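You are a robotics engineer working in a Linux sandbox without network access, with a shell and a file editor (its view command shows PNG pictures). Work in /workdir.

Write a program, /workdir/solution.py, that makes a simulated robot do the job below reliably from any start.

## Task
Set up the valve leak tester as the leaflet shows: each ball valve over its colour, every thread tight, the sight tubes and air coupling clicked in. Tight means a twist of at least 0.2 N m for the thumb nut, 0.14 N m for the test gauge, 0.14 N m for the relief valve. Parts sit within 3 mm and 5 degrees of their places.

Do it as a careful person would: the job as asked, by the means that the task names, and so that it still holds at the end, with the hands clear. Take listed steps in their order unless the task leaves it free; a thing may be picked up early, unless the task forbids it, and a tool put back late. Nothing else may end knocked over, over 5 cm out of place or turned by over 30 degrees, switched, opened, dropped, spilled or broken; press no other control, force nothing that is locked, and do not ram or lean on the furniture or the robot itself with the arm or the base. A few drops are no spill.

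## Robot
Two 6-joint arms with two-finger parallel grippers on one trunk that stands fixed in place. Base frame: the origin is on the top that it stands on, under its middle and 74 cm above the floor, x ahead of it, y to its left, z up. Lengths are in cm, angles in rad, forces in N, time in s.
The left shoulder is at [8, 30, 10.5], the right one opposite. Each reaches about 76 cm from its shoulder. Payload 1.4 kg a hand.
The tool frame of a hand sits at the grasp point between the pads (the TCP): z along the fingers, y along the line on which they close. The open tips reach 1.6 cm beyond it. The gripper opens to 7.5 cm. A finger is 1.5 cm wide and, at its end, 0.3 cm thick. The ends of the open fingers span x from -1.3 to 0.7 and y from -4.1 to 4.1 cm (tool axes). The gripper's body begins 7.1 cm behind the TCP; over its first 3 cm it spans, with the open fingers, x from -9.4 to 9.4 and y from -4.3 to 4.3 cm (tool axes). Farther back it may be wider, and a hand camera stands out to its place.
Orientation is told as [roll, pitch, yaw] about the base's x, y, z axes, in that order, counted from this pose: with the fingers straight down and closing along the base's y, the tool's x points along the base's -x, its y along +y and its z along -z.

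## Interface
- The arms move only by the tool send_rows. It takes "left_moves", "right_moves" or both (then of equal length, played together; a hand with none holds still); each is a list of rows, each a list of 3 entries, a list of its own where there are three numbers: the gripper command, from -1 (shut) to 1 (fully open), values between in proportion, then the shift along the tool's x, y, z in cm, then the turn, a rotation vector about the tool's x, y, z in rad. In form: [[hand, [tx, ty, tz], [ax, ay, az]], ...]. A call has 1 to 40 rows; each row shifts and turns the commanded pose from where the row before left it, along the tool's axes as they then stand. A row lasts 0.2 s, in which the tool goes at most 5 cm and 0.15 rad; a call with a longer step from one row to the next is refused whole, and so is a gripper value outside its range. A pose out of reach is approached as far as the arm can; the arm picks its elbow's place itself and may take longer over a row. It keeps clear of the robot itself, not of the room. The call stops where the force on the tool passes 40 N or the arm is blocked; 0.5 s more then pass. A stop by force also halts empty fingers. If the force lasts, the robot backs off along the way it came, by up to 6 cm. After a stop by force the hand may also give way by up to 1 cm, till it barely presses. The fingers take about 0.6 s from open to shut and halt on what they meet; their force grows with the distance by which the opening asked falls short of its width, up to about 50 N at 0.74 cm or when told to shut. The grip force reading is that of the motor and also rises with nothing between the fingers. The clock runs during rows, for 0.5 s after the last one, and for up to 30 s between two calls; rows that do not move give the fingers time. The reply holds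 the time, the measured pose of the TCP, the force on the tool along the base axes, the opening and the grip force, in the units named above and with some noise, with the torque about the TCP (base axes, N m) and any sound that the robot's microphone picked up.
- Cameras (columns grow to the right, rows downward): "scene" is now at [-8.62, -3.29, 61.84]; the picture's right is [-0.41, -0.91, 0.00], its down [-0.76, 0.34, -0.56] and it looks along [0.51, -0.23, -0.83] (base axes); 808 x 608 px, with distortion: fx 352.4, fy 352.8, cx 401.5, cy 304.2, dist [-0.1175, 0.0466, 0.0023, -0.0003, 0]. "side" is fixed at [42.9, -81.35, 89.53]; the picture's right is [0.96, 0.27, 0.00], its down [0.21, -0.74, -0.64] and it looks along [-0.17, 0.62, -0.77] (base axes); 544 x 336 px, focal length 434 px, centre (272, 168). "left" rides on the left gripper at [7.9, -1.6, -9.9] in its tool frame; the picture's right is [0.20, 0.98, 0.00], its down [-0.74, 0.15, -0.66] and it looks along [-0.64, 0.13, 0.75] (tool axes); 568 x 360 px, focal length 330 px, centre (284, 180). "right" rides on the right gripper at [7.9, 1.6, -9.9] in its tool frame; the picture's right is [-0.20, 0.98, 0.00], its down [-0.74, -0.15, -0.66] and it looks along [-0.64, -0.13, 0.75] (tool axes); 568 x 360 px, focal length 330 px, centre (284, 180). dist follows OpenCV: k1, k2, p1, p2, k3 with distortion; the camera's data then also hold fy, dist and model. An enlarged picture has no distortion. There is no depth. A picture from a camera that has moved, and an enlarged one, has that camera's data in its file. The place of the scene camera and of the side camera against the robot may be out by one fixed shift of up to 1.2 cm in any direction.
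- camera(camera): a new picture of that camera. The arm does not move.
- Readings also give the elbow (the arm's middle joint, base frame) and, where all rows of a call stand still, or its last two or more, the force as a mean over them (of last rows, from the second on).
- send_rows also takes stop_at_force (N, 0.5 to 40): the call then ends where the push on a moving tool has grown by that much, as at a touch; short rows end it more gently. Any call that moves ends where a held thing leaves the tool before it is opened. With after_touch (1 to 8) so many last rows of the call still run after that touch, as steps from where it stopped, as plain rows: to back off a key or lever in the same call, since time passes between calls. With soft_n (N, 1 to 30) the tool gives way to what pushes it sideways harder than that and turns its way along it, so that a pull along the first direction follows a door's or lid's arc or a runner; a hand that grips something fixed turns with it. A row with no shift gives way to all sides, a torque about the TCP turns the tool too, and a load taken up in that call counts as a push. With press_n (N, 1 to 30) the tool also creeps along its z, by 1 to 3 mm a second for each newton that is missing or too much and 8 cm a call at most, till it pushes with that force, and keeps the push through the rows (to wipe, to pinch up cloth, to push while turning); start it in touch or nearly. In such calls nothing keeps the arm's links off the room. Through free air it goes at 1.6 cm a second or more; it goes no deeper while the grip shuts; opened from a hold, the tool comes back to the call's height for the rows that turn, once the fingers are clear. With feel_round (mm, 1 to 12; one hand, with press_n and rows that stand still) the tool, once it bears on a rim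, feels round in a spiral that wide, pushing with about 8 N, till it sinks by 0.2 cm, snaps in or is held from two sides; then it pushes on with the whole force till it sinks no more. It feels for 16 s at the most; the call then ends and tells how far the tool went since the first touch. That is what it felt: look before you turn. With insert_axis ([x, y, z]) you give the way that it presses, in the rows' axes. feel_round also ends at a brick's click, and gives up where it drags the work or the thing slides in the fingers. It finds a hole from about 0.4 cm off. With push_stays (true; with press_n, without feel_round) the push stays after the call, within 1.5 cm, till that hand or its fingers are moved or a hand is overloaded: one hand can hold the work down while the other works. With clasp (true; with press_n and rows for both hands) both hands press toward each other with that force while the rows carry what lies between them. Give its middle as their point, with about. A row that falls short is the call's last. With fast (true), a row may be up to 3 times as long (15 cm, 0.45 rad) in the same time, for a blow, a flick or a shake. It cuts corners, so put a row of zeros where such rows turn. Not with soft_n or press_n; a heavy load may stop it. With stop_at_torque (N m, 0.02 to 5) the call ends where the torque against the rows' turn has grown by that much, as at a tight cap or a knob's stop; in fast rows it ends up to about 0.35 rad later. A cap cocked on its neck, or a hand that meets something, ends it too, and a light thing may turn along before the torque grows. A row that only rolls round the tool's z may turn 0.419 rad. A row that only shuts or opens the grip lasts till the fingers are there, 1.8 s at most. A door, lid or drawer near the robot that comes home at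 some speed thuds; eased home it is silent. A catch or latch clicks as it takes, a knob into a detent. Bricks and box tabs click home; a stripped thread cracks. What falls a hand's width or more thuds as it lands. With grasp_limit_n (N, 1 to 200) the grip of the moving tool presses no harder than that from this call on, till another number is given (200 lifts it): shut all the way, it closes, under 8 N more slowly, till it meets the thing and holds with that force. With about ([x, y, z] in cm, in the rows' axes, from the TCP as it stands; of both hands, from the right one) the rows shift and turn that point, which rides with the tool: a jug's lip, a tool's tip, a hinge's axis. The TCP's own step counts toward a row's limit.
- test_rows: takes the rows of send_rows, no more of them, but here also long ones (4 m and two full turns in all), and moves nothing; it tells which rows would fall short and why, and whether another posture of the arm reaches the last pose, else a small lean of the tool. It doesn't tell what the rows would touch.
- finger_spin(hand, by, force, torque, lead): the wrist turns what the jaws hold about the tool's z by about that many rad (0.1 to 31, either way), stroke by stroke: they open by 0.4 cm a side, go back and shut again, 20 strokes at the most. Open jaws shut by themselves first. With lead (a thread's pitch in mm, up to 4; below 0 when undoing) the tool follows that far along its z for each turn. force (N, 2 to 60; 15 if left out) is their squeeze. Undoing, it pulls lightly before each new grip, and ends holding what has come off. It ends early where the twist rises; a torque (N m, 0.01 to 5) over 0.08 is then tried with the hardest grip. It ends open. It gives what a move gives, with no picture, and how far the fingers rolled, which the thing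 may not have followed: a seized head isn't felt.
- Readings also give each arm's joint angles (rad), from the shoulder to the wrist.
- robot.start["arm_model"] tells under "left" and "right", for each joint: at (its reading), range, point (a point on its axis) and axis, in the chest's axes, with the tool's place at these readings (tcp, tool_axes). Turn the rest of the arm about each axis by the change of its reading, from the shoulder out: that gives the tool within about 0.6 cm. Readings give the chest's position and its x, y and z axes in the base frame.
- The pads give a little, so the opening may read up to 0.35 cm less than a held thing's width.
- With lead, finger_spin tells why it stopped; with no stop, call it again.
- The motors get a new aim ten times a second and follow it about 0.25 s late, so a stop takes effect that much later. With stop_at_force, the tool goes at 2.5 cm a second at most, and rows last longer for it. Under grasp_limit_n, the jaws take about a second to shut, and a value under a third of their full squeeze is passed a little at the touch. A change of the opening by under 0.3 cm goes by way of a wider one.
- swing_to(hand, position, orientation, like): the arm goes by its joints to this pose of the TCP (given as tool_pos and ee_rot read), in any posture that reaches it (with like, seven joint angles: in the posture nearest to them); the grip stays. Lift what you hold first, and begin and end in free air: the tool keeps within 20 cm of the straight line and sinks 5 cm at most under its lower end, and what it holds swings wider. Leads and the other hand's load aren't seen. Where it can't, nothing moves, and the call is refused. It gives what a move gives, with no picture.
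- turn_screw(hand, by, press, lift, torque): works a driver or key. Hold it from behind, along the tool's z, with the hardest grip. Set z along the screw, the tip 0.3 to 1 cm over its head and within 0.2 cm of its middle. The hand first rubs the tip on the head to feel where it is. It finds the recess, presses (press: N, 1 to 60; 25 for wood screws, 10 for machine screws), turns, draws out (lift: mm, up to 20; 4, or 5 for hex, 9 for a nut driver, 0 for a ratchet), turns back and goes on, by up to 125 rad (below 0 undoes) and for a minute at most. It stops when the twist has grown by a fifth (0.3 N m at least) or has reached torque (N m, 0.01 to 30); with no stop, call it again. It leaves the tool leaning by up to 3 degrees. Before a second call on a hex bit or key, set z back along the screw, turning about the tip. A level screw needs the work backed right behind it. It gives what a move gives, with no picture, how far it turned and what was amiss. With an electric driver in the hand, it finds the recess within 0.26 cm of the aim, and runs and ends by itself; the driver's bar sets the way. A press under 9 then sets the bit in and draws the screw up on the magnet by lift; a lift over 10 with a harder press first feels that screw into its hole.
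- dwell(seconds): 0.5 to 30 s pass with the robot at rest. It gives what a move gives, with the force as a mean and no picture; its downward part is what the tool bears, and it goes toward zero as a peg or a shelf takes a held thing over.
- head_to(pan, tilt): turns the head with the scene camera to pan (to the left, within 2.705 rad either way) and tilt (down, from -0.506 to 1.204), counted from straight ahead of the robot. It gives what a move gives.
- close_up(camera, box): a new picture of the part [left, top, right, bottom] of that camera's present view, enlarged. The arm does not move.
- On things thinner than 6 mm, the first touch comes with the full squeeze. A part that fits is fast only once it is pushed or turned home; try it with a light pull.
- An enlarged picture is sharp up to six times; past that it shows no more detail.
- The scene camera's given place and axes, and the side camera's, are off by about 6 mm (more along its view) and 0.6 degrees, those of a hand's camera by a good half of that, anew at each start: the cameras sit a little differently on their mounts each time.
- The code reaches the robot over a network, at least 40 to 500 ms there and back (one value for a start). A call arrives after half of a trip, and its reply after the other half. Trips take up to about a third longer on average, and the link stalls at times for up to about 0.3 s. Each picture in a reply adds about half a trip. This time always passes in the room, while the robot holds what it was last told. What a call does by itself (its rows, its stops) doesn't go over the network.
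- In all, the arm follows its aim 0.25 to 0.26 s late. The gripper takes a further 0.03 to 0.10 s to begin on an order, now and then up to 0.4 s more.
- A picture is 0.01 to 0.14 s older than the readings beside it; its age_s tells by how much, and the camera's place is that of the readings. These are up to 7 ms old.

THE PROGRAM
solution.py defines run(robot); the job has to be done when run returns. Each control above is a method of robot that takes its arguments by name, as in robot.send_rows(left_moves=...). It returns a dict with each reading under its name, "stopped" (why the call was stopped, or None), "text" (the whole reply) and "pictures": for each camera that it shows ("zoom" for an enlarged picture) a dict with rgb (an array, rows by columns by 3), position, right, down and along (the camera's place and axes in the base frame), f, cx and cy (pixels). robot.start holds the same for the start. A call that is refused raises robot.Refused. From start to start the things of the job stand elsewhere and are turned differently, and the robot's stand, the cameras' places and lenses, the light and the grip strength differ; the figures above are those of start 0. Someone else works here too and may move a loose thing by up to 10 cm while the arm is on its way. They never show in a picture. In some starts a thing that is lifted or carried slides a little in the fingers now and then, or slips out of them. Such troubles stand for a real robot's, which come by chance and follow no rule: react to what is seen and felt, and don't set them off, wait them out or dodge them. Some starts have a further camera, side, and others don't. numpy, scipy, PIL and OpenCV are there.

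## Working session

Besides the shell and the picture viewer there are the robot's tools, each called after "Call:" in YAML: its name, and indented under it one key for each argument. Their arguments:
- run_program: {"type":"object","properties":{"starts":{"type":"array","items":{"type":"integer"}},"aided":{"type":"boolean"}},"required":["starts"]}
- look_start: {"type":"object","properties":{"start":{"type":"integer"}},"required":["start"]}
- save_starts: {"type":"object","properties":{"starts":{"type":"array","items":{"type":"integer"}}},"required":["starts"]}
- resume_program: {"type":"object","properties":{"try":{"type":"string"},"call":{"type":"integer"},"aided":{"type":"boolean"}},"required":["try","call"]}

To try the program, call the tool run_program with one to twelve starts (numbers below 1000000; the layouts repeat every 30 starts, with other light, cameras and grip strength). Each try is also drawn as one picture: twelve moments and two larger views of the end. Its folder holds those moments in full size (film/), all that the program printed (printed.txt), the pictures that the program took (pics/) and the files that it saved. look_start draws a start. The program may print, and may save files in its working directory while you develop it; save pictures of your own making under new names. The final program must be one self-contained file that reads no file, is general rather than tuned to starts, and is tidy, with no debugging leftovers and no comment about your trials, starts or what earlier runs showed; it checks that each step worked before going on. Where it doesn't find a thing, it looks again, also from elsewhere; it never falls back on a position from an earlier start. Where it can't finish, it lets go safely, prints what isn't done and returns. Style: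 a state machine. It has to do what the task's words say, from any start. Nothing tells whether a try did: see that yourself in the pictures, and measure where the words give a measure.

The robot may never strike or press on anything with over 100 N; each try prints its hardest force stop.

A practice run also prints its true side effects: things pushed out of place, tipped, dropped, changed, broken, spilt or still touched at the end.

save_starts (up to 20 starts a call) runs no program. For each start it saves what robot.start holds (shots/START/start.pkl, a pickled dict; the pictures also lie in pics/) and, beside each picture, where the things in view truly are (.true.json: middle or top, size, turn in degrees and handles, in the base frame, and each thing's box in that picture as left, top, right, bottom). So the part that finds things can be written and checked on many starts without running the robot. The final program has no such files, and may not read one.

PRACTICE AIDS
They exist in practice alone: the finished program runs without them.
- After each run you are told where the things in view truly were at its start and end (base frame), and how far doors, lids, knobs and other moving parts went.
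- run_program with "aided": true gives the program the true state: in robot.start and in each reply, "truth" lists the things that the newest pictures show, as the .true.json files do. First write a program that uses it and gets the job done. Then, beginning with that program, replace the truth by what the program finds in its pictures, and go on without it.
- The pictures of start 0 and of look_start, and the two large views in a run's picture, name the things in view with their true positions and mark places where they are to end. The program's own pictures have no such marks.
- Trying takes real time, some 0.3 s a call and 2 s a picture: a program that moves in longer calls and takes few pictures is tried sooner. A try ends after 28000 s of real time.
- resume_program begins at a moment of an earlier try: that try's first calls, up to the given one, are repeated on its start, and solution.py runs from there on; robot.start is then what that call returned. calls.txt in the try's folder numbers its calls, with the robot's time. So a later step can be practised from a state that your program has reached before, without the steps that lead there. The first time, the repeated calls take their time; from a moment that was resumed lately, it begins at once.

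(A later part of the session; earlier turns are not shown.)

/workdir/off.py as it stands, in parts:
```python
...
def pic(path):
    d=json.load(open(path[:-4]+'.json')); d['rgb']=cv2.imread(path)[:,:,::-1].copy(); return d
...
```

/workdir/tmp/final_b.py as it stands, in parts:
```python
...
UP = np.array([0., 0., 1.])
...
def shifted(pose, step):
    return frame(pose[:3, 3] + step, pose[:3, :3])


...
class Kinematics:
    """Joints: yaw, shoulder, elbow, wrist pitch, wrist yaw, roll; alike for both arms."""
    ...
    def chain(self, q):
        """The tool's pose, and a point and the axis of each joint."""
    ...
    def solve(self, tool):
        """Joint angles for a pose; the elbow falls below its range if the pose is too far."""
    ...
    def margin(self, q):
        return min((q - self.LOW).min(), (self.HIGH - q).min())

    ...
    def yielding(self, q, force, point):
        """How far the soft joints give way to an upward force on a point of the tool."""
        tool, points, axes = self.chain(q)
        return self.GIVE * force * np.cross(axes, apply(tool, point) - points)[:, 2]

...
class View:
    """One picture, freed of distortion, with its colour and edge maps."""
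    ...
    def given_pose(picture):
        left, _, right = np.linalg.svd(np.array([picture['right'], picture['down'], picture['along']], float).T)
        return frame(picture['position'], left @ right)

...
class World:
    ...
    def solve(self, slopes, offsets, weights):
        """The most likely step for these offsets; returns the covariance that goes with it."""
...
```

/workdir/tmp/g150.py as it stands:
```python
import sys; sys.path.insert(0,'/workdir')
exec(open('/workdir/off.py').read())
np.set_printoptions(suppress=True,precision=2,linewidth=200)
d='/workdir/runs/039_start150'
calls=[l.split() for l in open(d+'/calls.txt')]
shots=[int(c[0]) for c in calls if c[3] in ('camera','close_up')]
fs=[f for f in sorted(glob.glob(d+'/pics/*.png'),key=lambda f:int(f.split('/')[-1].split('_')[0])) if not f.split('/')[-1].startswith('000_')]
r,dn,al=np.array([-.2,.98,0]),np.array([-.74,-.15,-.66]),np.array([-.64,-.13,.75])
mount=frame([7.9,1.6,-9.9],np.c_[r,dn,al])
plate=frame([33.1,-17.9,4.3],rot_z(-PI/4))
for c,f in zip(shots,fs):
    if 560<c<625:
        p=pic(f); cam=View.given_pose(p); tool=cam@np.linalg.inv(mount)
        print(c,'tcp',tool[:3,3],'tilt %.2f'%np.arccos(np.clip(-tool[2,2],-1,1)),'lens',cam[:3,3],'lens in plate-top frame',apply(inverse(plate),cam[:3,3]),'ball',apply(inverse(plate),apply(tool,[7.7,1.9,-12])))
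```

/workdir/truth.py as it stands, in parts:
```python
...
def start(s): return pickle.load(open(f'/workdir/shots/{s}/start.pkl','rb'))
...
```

```bash
cd /workdir && cat >> tmp/g150.py <<'EOF'
k=Kinematics('right'); print(k.LOW,k.HIGH)
for c,f in zip(shots,fs):
    if 569<c<623:
        p=pic(f); cam=View.given_pose(p); tool=cam@np.linalg.inv(mount); u,_,v=np.linalg.svd(tool[:3,:3]); tool[:3,:3]=u@v
        q=k.solve(tool); low=k.solve(shifted(tool,-1.1*UP))
        print(c,q,'margin %.3f'%k.margin(q),'with 9/14/24 N', [round(k.margin(low-k.yielding(low,F,np.array([0,0,2.]))),3) for F in (9,14,24)], 'pitch joint at', k.chain(low)[1][3], 'wrist',k.chain(low)[1][4])
EOF
python3 tmp/g150.py | tail -13; cat dev.py | head -70; cat full.py
```

```text
[-2.58 -1.53  0.3  -1.53  0.04 -2.06] [2.58 2.06 3.05 1.53 3.11 2.06]
570 [-0.1   0.82  1.06  0.51  1.59 -0.01] margin 0.756 with 9/14/24 N [np.float64(0.836), np.float64(0.858), np.float64(0.711)] pitch joint at [ 52.21 -34.51  25.88] wrist [ 57.27 -35.    20.5 ]
572 [-0.1   0.84  1.11  0.44  1.59 -0.01] margin 0.812 with 9/14/24 N [np.float64(0.886), np.float64(0.91), np.float64(0.784)] pitch joint at [ 52.37 -34.55  23.59] wrist [ 57.42 -35.05  18.2 ]
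575 [-0.1   0.83  1.07  0.5   1.59 -0.02] margin 0.767 with 9/14/24 N [np.float64(0.845), np.float64(0.869), np.float64(0.731)] pitch joint at [ 52.42 -34.58  24.94] wrist [ 57.41 -35.07  19.5 ]
578 [ 0.28 -0.1   2.33  0.07  1.6  -0.01] margin 0.723 with 9/14/24 N [np.float64(0.65), np.float64(0.626), np.float64(0.577)] pitch joint at [ 27.6  -23.82  25.28] wrist [ 32.86 -22.32  20.3 ]
581 [ 0.27 -0.08  2.35  0.05  1.59 -0.01] margin 0.708 with 9/14/24 N [np.float64(0.637), np.float64(0.613), np.float64(0.565)] pitch joint at [ 27.75 -24.02  24.61] wrist [ 33.02 -22.57  19.62]
593 [ 0.27 -0.06  2.36  0.02  1.58 -0.01] margin 0.695 with 9/14/24 N [np.float64(0.625), np.float64(0.602), np.float64(0.554)] pitch joint at [ 27.84 -23.94  23.99] wrist [ 33.09 -22.48  18.98]
596 [ 0.09 -0.02  2.22  0.21  2.08  0.5 ] margin 0.829 with 9/14/24 N [np.float64(0.759), np.float64(0.737), np.float64(0.691)] pitch joint at [ 30.72 -27.74  26.03] wrist [ 35.58 -27.29  20.47]
598 [ 0.09 -0.    2.23  0.22  2.07  0.52] margin 0.822 with 9/14/24 N [np.float64(0.753), np.float64(0.731), np.float64(0.687)] pitch joint at [ 30.86 -27.82  25.57] wrist [ 35.58 -27.4   19.89]
609 [ 0.1  -0.02  2.22  0.25  2.07  0.52] margin 0.837 with 9/14/24 N [np.float64(0.767), np.float64(0.745), np.float64(0.7)] pitch joint at [ 30.71 -27.63  26.32] wrist [ 35.46 -27.17  20.66]
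611 [ 0.45 -0.01  2.19  0.28  1.1  -0.54] margin 0.860 with 9/14/24 N [np.float64(0.79), np.float64(0.768), np.float64(0.723)] pitch joint at [ 28.74 -19.    26.56] wrist [ 32.93 -16.98  20.8 ]
613 [ 0.34  0.21  1.85  0.67  1.32 -0.56] margin 0.860 with 9/14/24 N [np.float64(0.842), np.float64(0.808), np.float64(0.741)] pitch joint at [ 36.08 -19.32  28.89] wrist [ 38.81 -18.35  22.08]
622 [ 0.34  0.19  1.84  0.68  1.31 -0.56] margin 0.853 with 9/14/24 N [np.float64(0.828), np.float64(0.791), np.float64(0.716)] pitch joint at [ 35.76 -19.36  29.91] wrist [ 38.68 -18.32  23.19]
# ---- development wrapper: logging, overlays, checkpoints
import pickle, os, sys, time, json
np.set_printoptions(suppress=True,linewidth=220,precision=3)
LOG=open('log.txt','a'); STATE={'n':0,'job':None,'calls':0,'truth':[]}
def note(*a):
    j=STATE['job']; LOG.write(f"[{STATE['calls']} {j.arm.reading['clock'] if j and j.arm else 0:.0f}] "+' '.join(f'{x:.3f}' if isinstance(x,(float,np.floating)) else str(x) for x in a)+'\n'); LOG.flush()
class Spy:
    def __init__(s,r): s._r=r; s.start=r.start; s.Refused=r.Refused; STATE['truth']=r.start.get('truth',[])
    def __getattr__(s,k):
        f=getattr(s._r,k)
        def g(**a):
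            r=f(**a); STATE['calls']+=1
            if r.get('truth'): STATE['truth']=r['truth']
            if k not in('camera','close_up'):
                h=STATE['job'].arm.hand; rows=a.get(h+'_moves',[])
                extra=[l for l in r['text'].split('\n') if l and 'joints allow' not in l and not any(l.startswith(p) for p in ('clock','left_','right_','chest','head'))]
                note(' ',k,len(rows) or '',{x:(np.round(y,2).tolist() if isinstance(y,list) else y) for x,y in a.items() if x not in('left_moves','right_moves','hand','position','orientation')} or '','t',r.get('clock'),'F',r.get(h+'_contact_force'),'M',r.get(h+'_moment'),'o',r.get(h+'_opening'),r.get(h+'_gripper_force'),*extra)
            return r
        return g
_fit=World.fit
def fit(self,view,things,least=.55,keep=True,anew=False):
    before=[apply(inverse(view.eye.pose()),t.place()) for t in things[:1]]; t0=time.process_time()
    q=_fit(self,view,things,least,keep,anew); r=self.rate(view,things)
    if not q and keep and r[2]>=25 and STATE.get('dumps',0)<25 and STATE['job'] is not None:
        STATE['dumps']=STATE.get('dumps',0)+1; _P(open(f'fail_{view.no:03d}_{things[0].name[:5]}.pkl','wb')).dump((STATE['job'],view.picture,view.eye,view.mat,things))
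    d=view.eye.pose()[:3,:3]@(apply(inverse(view.eye.pose()),things[0].place())-before[0])
    (things[0].name=='finger' and q>.7) or note('fit',getattr(view,'no',''),things[0].name,len(things),round(q,2),'rate',np.round(r,2),'moved',np.round(d,2),f'{time.process_time()-t0:.1f}s')
    if not hasattr(view,'over'): view.over=cv2.resize(view.rgb[:,:,::-1],None,fx=2,fy=2,interpolation=cv2.INTER_CUBIC)
    if keep:
        for s in self.sights(view,things):
            for p in s.edge_pixels()[0]: cv2.circle(view.over,tuple(np.round(((p+.5)*2-.5)*16).astype(int)),12,(0,255,255) if q else (0,0,255),-1,cv2.LINE_AA,4)
        cv2.imwrite(f'v{view.no:03d}.jpg',view.over)
    return q
World.fit=fit
_view=View.__init__
def vinit(self,*a): _view(self,*a); self.picture=a[0]; self.no=STATE['n']; STATE['n']+=1
View.__init__=vinit
_send=Arm.send
def send(self,*a,**o):
    goal=self.planned; q0=self.kinematics.from_reading(self.read('joint angles')); want=self.joints; l0=getattr(self,'l0',q0*0); l1=self.lag; ok=_send(self,*a,**o); self.l0=self.lag; open('lag.txt','a').write(json.dumps([x.tolist() for x in (q0,want,self.joints,l0,l1,self.lag)])+'\n'); note('   miss',np.round(self.miss(goal),2),'deg',np.round(np.degrees(turn_of(self.pose()[:3,:3]@goal[:3,:3].T)),1),'lag',(self.lag*1000).round().astype(int),'at',np.round(self.pose()[:3,3],1)); return ok
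Arm.send=send
def vs_truth(job):
    names={'valve':'ball valve','plate':'clamp plate','nut':'thumb nut','gauge':'test gauge','relief valve':'relief valve','tube':'sight tube'}; o=[]
    for n in job.world.nodes:
        c=[np.array([*t['centre'][:2],t['foot_top_z'][1]]) for t in STATE['truth'] if t['name']==names.get(n.name)]
        if c:
            p=apply(n.pose(),[0,0,KINDS[n.name].top]); d=min((p-x for x in c),key=norm)
            if norm(d)<2.5: o.append(f'{n.name[:5]}{np.round(d,1).tolist()}')
    note('vs truth',*o)
class _P(pickle.Pickler):
    def persistent_id(s,o):
        if isinstance(o,Spy): return 'robot'
        if isinstance(o,Kind): return 'kind  '+[k for k,v in KINDS.items() if v is o][0]
        if isinstance(o,type) and globals().get(o.__name__) is o and o.__module__==__name__: return 'class '+o.__name__
def save(job,tag):
    _P(open(f"ck_{STATE['calls']}_{tag}.pkl",'wb')).dump((job,STATE['n'],STATE['calls'])); note('checkpoint',tag)
def restore(robot,path):
    u=pickle.Unpickler(open(path,'rb')); u.persistent_load=lambda k: robot if k=='robot' else KINDS[k[6:]] if k[:4]=='kind' else globals()[k[6:]]
    job,STATE['n'],STATE['calls']=u.load(); STATE['job']=job; job.arm.tool.__dict__.setdefault('zeroing',np.zeros((24,3))); return job
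_search=search
def search(view,thing,*a):
    t0=time.process_time(); f=_search(view,thing,*a); note('search',view.no,thing.name,[(round(float(q),2),p[:2,3].round(1).tolist()) for q,p in f if q>.4],f'{time.process_time()-t0:.1f}s'); return f
def true_of(name,p):
    c=[t for t in STATE['truth'] if t['name']==name]
    return min(c,key=lambda t:norm(np.array(t['centre'])-p)) if c else None
def guarded(f):
    def run(robot):
        import traceback
        try: f(Spy(robot))
        except Exception as e: note(traceback.format_exc()); print('ERR',repr(e))
_run=Job.run
def _wrap(name):
    f=getattr(Job,name)
    def g(self):
        note('STATE',name,self.seat.label if self.steps and self.seat else '')
        if name in('recover','look_for','give_up') or name=='place' and self.seat.label in('ball valve 1','clamp plate','thumb nut 1','gauge','relief valve','air coupling') and not self.setbacks:
            import traceback; name=='place' or note(STATE.get('why','')); save(self,name)
            if name!='place':
                note('TRUTH',[(t['name'],t['centre'],t['yaw'],t['tilt']) for t in STATE['truth']])
        try: return f(self)
        except Exception as e:
            import traceback; note('SETBACK',repr(e),[f'{x.name}:{x.lineno}' for x in traceback.extract_tb(e.__traceback__)[1:]]); raise
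    g.__name__=name; setattr(Job,name,g)
for _n in 'survey calibrate find_the_rest read_colours place pick_up carry align insert click click_again let_go run_down tighten look_for recover verify search study lay_down park inspect give_up'.split(): _wrap(_n)
_sh=Job.seated_height
def _seated(self,*a):
    h=_sh(self,*a); note('SEATED',h,self.part.local[:3,3],lean_of(self.part.local)); return h
Job.seated_height=_seated
_bt=Job.bring_to
def _bring(self,h,free=False):
    _bt(self,h,free); note('OFF',h,self.part.place()-self.seat_pose()[:3,3],'lean',lean_of(self.part.pose()),'held',self.part.local[:3,3])
Job.bring_to=_bring
def _resume(job,first):
    real=Job.step; used=[]
    def once(s):
        if used: return real.fget(s)
        used.append(1); return first
    Job.step=property(once); job.run()
_rec=Bench.recognise
def _recognise(self,view,part,place,guesses=()):
    t0=time.process_time(); close,found=_rec(self,view,part,place,guesses); top=sorted(found,key=lambda p:-p[0])[:4]
    note('RECOGNISE',part.name,np.round(place,1),[(round(float(m),2),round(float(np.degrees(lean_of(p)))),np.round(apply(p,part.shape.middle()),1).tolist()) for m,p in top],f'{time.process_time()-t0:.0f}s')
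    if top:
        part.put(None,top[0][1],FIXED); o=close.rgb[:,:,::-1].copy()
        for p in self.world.sights(close,[part])[0].edge_pixels()[0]: cv2.circle(o,tuple(np.round(p*16).astype(int)),12,(0,255,255),-1,cv2.LINE_AA,4)
        cv2.imwrite(f'r{STATE["calls"]:04d}.jpg',o); part.put(None,frame(AWAY),FIXED)
    return close,found
Bench.recognise=_recognise
_bw=Planner.best_way
def _best_way(self,part,seat):
    t0=time.process_time(); g,st,rest=_bw(self,part,seat)
    if part.fallen:
        tool=st@g.pose; note('WAY lean',np.degrees(lean_of(part.pose())),'at',np.round(part.middle(),1),'grip',np.degrees(np.arctan2(g.pose[0,2],-g.pose[2,2])),g.width,'tool tilt',np.degrees(np.arctan2(-tool[2,0],-tool[2,2])),'cost',self.awkwardness(tool,g.opening,Room(self.bench,part)),'rest',rest is not None and (np.round(rest[:3,3],1),np.degrees(lean_of(rest))),f'{time.process_time()-t0:.0f}s')
    return g,st,rest
Planner.best_way=_best_way
@guarded
def run(robot):
    if RESUME: job=restore(robot,RESUME[0]); job.steps=[(getattr(job,s.__name__),t) for s,t in job.steps]; getattr(job,RESUME[1]); _resume(job,getattr(job,RESUME[1])); return
    job=STATE['job']=Job(robot); job.run()
RESUME=None
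```

```bash
cd /workdir && cmp solution.py tmp/final_b.py && cat > solution.py <<'EOF'
def run(robot):
    print('stopped:', robot.start.get('stopped'))
    print(robot.start['text'])
EOF
```

```text
(no output)
```

Call:
resume_program:
  try: "039_start148"
  call: 127

```text
start 148: the program ran to its end; ended at 254 s after 0 calls; force stops 0; side effects: tester valve1 is still touched; picture: runs/040_start148/film.png
truly, at the start (base frame, cm): ball valve middle [11.8, 63.4, 2.3], turned -171.0 degrees; ball valve middle [15.7, 68.7, 2.3], turned -171.0 degrees; ball valve middle [17.1, 59.6, 2.3], turned -171.0 degrees; ball valve middle [11.1, 67.9, 2.3], turned -171.0 degrees; ball valve middle [16.4, 64.1, 2.3], turned -171.0 degrees; ball valve middle [12.5, 58.9, 2.3], turned -171.0 degrees; clamp plate middle [38.8, 39.7, 1.8], turned -91.0 degrees; thumb nut middle [23.0, 65.7, 0.8], turned -158.0 degrees; thumb nut middle [32.2, 64.4, 0.8], turned -171.0 degrees; sight tube middle [18.4, 15.4, 3.8], turned -176.0 degrees; sight tube middle [18.7, 10.8, 3.8], turned -176.0 degrees; sight tube middle [19.0, 6.2, 3.8], turned -176.0 degrees; sight tube middle [22.9, 15.8, 3.8], turned -176.0 degrees; sight tube middle [23.3, 11.2, 3.8], turned -176.0 degrees; sight tube middle [23.6, 6.6, 3.8], turned -176.0 degrees; test gauge middle [33.2, 9.4, 2.6], turned -100.0 degrees
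truly, at the end (base frame, cm): ball valve middle [20.7, 33.6, 2.8], turned 162.0 degrees; ball valve middle [15.7, 68.6, 2.3], turned -166.0 degrees; ball valve middle [20.7, 37.2, 2.8], turned 156.0 degrees; ball valve middle [20.7, 40.8, 2.8], turned 132.0 degrees; ball valve middle [20.7, 48.0, 2.8], turned 167.0 degrees; ball valve middle [20.7, 44.4, 2.8], turned 166.0 degrees; clamp plate middle [38.8, 39.7, 1.8], turned -91.0 degrees; thumb nut middle [23.0, 65.7, 0.8], turned -158.0 degrees; thumb nut middle [32.2, 64.4, 0.8], turned -171.0 degrees; sight tube middle [18.4, 15.4, 3.8], turned -176.0 degrees; sight tube middle [18.7, 10.8, 3.8], turned -176.0 degrees; sight tube middle [19.0, 6.2, 3.8], turned -176.0 degrees; sight tube middle [22.9, 15.8, 3.8], turned -176.0 degrees; sight tube middle [23.3, 11.2, 3.8], turned -176.0 degrees; sight tube middle [23.6, 6.6, 3.8], turned -176.0 degrees; test gauge middle [33.2, 9.4, 2.6], turned -100.0 degrees
stopped: None
clock: 253.8
left_tool_pos: [15.38, 69.21, 4.35]
left_ee_rot: [-0.007, -0.022, 1.325]
left_contact_force: [0.3, -0.6, 1.7]
left_mean force: [0.05, 0.26, 1.97]
left_moment: [0.04, 0.03, -0.03]
left_opening: 2.54
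left_gripper_force: 27.7
left_joint angles: [-1.339, 0.702, 0.0, 1.196, 1.222, 1.564, -0.014]
left_elbow: [10.39, 48.5, 30.7]
right_tool_pos: [39.7, -29.55, 12.43]
right_ee_rot: [0.007, 0.015, -0.005]
right_contact_force: [-0.5, -0.4, 0.3]
right_mean force: [-0.19, 0.05, -0.34]
right_moment: [-0.03, 0.06, 0.02]
right_opening: 7.49
right_gripper_force: 0.1
right_joint angles: [0.009, 0.443, 0.0, 1.286, 1.428, 1.564, 0.012]
right_elbow: [19.27, -29.9, 34.3]
left joints allow a turn about the tool's z of: [2.094, -2.094]
chest position: [-0.02, -0.01, 10.49]
chest axes: [[1.0, 0.0, 0.0], [0.0, 1.0, 0.0], [0.0, 0.0, 1.0]]
head pan, tilt: [0.511, 0.836]
```

Call:
resume_program:
  try: "039_start150"
  call: 589

```text
start 150: the program ran to its end; ended at 1194 s after 0 calls; force stops 0; side effects: tester inlet is still touched; picture: runs/041_start150/film.png
truly, at the start (base frame, cm): ball valve middle [7.6, -12.6, 2.3], turned -143.0 degrees; ball valve middle [8.5, -6.1, 2.3], turned -143.0 degrees; ball valve middle [14.0, -13.5, 2.3], turned -143.0 degrees; ball valve middle [4.8, -8.9, 2.3], turned -143.0 degrees; ball valve middle [11.2, -9.8, 2.3], turned -143.0 degrees; ball valve middle [10.3, -16.3, 2.3], turned -143.0 degrees; clamp plate middle [45.5, -6.4, 1.8], turned -50.0 degrees; thumb nut middle [11.7, 4.0, 0.8], turned -126.0 degrees; thumb nut middle [31.7, 9.5, 0.8], turned -166.0 degrees; sight tube middle [35.3, -40.5, 3.8], turned -110.0 degrees; sight tube middle [39.6, -42.0, 3.8], turned -110.0 degrees; sight tube middle [43.9, -43.6, 3.8], turned -110.0 degrees; sight tube middle [36.8, -36.1, 3.8], turned -110.0 degrees; sight tube middle [41.2, -37.7, 3.8], turned -110.0 degrees; sight tube middle [45.5, -39.2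, 3.8], turned -110.0 degrees; test gauge middle [61.9, -33.3, 2.6], turned -25.0 degrees
truly, at the end (base frame, cm): ball valve middle [36.8, -21.7, 2.8], turned -163.0 degrees; ball valve middle [39.4, -24.2, 2.8], turned -156.0 degrees; ball valve middle [31.7, -16.6, 2.8], turned -170.0 degrees; ball valve middle [34.3, -19.1, 2.8], turned -115.0 degrees; ball valve middle [26.7, -11.6, 2.8], turned -116.0 degrees; ball valve middle [29.2, -14.0, 2.8], turned -152.0 degrees; clamp plate middle [33.1, -17.9, 3.7], turned -45.0 degrees; thumb nut middle [23.3, -8.1, 5.0], turned -56.0 degrees; thumb nut middle [42.8, -27.6, 5.0], turned -40.0 degrees; sight tube middle [35.3, -40.5, 3.8], turned -110.0 degrees; sight tube middle [39.6, -42.0, 3.8], turned -110.0 degrees; sight tube middle [43.9, -43.6, 3.8], turned -110.0 degrees; sight tube middle [36.8, -36.1, 3.8], turned -110.0 degrees; sight tube middle [41.2, -37.7, 3.8], turned -110.0 degrees; sight tube middle [45.5, -39.2, 3.8], turned -110.0 degrees; test gauge middle [32.0, -7.8, 3.8], turned 16.0 degrees
stopped: stopped in row 4 (right hand): the arm was blocked; the commanded pose is now the measured one
clock: 1193.9
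left_tool_pos: [39.62, 29.81, 12.13]
left_ee_rot: [0.007, 0.012, 0.003]
left_contact_force: [-0.1, 0.3, 0.4]
left_moment: [0.0, -0.02, -0.01]
left_opening: 7.5
left_gripper_force: 0.1
left_joint angles: [0.007, 0.436, 0.0, 1.309, 1.41, 1.576, 0.01]
left_elbow: [19.2, 29.9, 34.41]
right_tool_pos: [42.2, -19.59, 5.17]
right_ee_rot: [0.021, -0.864, 0.258]
right_contact_force: [-2.8, -1.6, 5.6]
right_moment: [-0.06, 0.12, 0.0]
right_opening: 1.68
right_gripper_force: 29.7
right_joint angles: [0.276, -0.058, 0.0, 2.398, -0.061, 1.564, 0.01]
right_elbow: [6.49, -29.9, 36.89]
right joints allow a turn about the tool's z of: [2.094, -2.094]
chest position: [0.01, -0.01, 10.48]
chest axes: [[1.0, -0.0001, 0.0001], [0.0001, 1.0, 0.0], [-0.0001, 0.0, 1.0]]
head pan, tilt: [-0.34, 1.007]
stops so far: 1
stopped in row 4 (right hand): the arm was blocked; the commanded pose is now the measured one
```

Call:
resume_program:
  try: "039_start150"
  call: 605

```text
start 150: the program ran to its end; ended at 1216 s after 0 calls; force stops 0; side effects: tester inlet is still touched; picture: runs/042_start150/film.png
truly, at the start (base frame, cm): ball valve middle [7.6, -12.6, 2.3], turned -143.0 degrees; ball valve middle [8.5, -6.1, 2.3], turned -143.0 degrees; ball valve middle [14.0, -13.5, 2.3], turned -143.0 degrees; ball valve middle [4.8, -8.9, 2.3], turned -143.0 degrees; ball valve middle [11.2, -9.8, 2.3], turned -143.0 degrees; ball valve middle [10.3, -16.3, 2.3], turned -143.0 degrees; clamp plate middle [45.5, -6.4, 1.8], turned -50.0 degrees; thumb nut middle [11.7, 4.0, 0.8], turned -126.0 degrees; thumb nut middle [31.7, 9.5, 0.8], turned -166.0 degrees; sight tube middle [35.3, -40.5, 3.8], turned -110.0 degrees; sight tube middle [39.6, -42.0,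 3.8], turned -110.0 degrees; sight tube middle [43.9, -43.6, 3.8], turned -110.0 degrees; sight tube middle [36.8, -36.1, 3.8], turned -110.0 degrees; sight tube middle [41.2, -37.7, 3.8], turned -110.0 degrees; sight tube middle [45.5, -39.2, 3.8], turned -110.0 degrees; test gauge middle [61.9, -33.3, 2.6], turned -25.0 degrees
truly, at the end (base frame, cm): ball valve middle [36.8, -21.7, 2.8], turned -163.0 degrees; ball valve middle [39.4, -24.2, 2.8], turned -156.0 degrees; ball valve middle [31.7, -16.6, 2.8], turned -170.0 degrees; ball valve middle [34.3, -19.1, 2.8], turned -115.0 degrees; ball valve middle [26.7, -11.6, 2.8], turned -116.0 degrees; ball valve middle [29.2, -14.0, 2.8], turned -152.0 degrees; clamp plate middle [33.1, -17.9, 3.7], turned -45.0 degrees; thumb nut middle [23.3, -8.1, 5.0], turned -56.0 degrees; thumb nut middle [42.8, -27.6, 5.0], turned -40.0 degrees; sight tube middle [35.3, -40.5, 3.8], turned -110.0 degrees; sight tube middle [39.6, -42.0, 3.8], turned -110.0 degrees; sight tube middle [43.9, -43.6, 3.8], turned -110.0 degrees; sight tube middle [36.8, -36.1, 3.8], turned -110.0 degrees; sight tube middle [41.2, -37.7, 3.8], turned -110.0 degrees; sight tube middle [45.5, -39.2, 3.8], turned -110.0 degrees; test gauge middle [32.0, -7.8, 3.8], turned 16.0 degrees
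stopped: stopped in row 5 (right hand): the arm was blocked; the commanded pose is now the measured one
clock: 1216.0
left_tool_pos: [39.62, 29.81, 12.13]
left_ee_rot: [0.007, 0.012, 0.003]
left_contact_force: [-0.1, 0.3, 0.4]
left_moment: [0.0, -0.02, -0.01]
left_opening: 7.5
left_gripper_force: 0.1
left_joint angles: [0.007, 0.436, 0.0, 1.309, 1.41, 1.576, 0.01]
left_elbow: [19.2, 29.9, 34.41]
right_tool_pos: [42.14, -20.47, 5.14]
right_ee_rot: [-0.001, -0.838, 0.799]
right_contact_force: [-1.2, -1.4, 5.8]
right_moment: [-0.12, 0.1, 0.0]
right_opening: 1.71
right_gripper_force: 30.6
right_joint angles: [0.094, 0.023, 0.0, 2.272, 0.145, 1.07, -0.518]
right_elbow: [8.59, -29.8, 36.89]
right joints allow a turn about the tool's z of: [2.618, -1.571]
chest position: [0.01, -0.01, 10.48]
chest axes: [[1.0, -0.0001, 0.0001], [0.0001, 1.0, 0.0], [-0.0001, 0.0, 1.0]]
head pan, tilt: [-0.34, 1.007]
stops so far: 2
stopped in row 5 (right hand): the arm was blocked; the commanded pose is now the measured one
```

```bash
cd /workdir && cp tmp/final_b.py solution.py && cmp solution.py runs/039_start150/solution.py && echo restored
```

```text
restored
```

```bash
cd /workdir && for d in runs/039_start*; do cmp -s solution.py $d/solution.py && echo -n "same " || echo -n "DIFFERS($d) "; done; echo; python3 -m py_compile solution.py && echo compiles; wc -l solution.py; echo "file/truth access or trial talk:"; grep -nE "open\(|pickle|imread|imwrite|np\.load|truth|aided|debug|TODO|trial|start [0-9]" solution.py || echo none; echo "comments:"; grep -n "#" solution.py | grep -v -- "-----" | cut -c1-150
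```

```text
same same same same same same same same same same same same 
compiles
2311 solution.py
file/truth access or trial talk:
none
comments:
183:        self.edges = np.zeros((0, 9))     # point, direction, side from which it shows
184:        self.spots = np.zeros((0, 7))     # point, side from which it shows, colour
185:        self.walls = []                   # cylinders whose outline shows: x, y, radius, bottom, top
186:        self.drums = []                   # cylinders that hide what lies behind
187:        self.bumps = np.zeros((0, 3))     # points that the gripper has to keep away from
188:        self.blocks = []                  # convex solids, as planes
694:    GRAZING = .28       # seen more flatly than this, a face mirrors the room and loses its colour
1195:    width: float            # between the fingers
1196:    tips: float             # height of the fingertips
1198:    lead_in: float          # height over its seat at which it first touches
1199:    rest: float = 0.        # height over its seat at which it comes to rest, not yet screwed or clicked in
1201:    spare: float = .7       # gap to each open finger
1204:    twist: float = 0.       # N m that count as tight
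1206:    leans: tuple = ()       # angles from upright at which it lies still on its side
1207:    foot: tuple = ()        # width and fingertips' height of a second hold, near its lower end
1497:    pose: np.ndarray        # the tool in the frame of the part
1740:        # The plate rocks on the valves, so both nuts come down on it before either is tightened.
```

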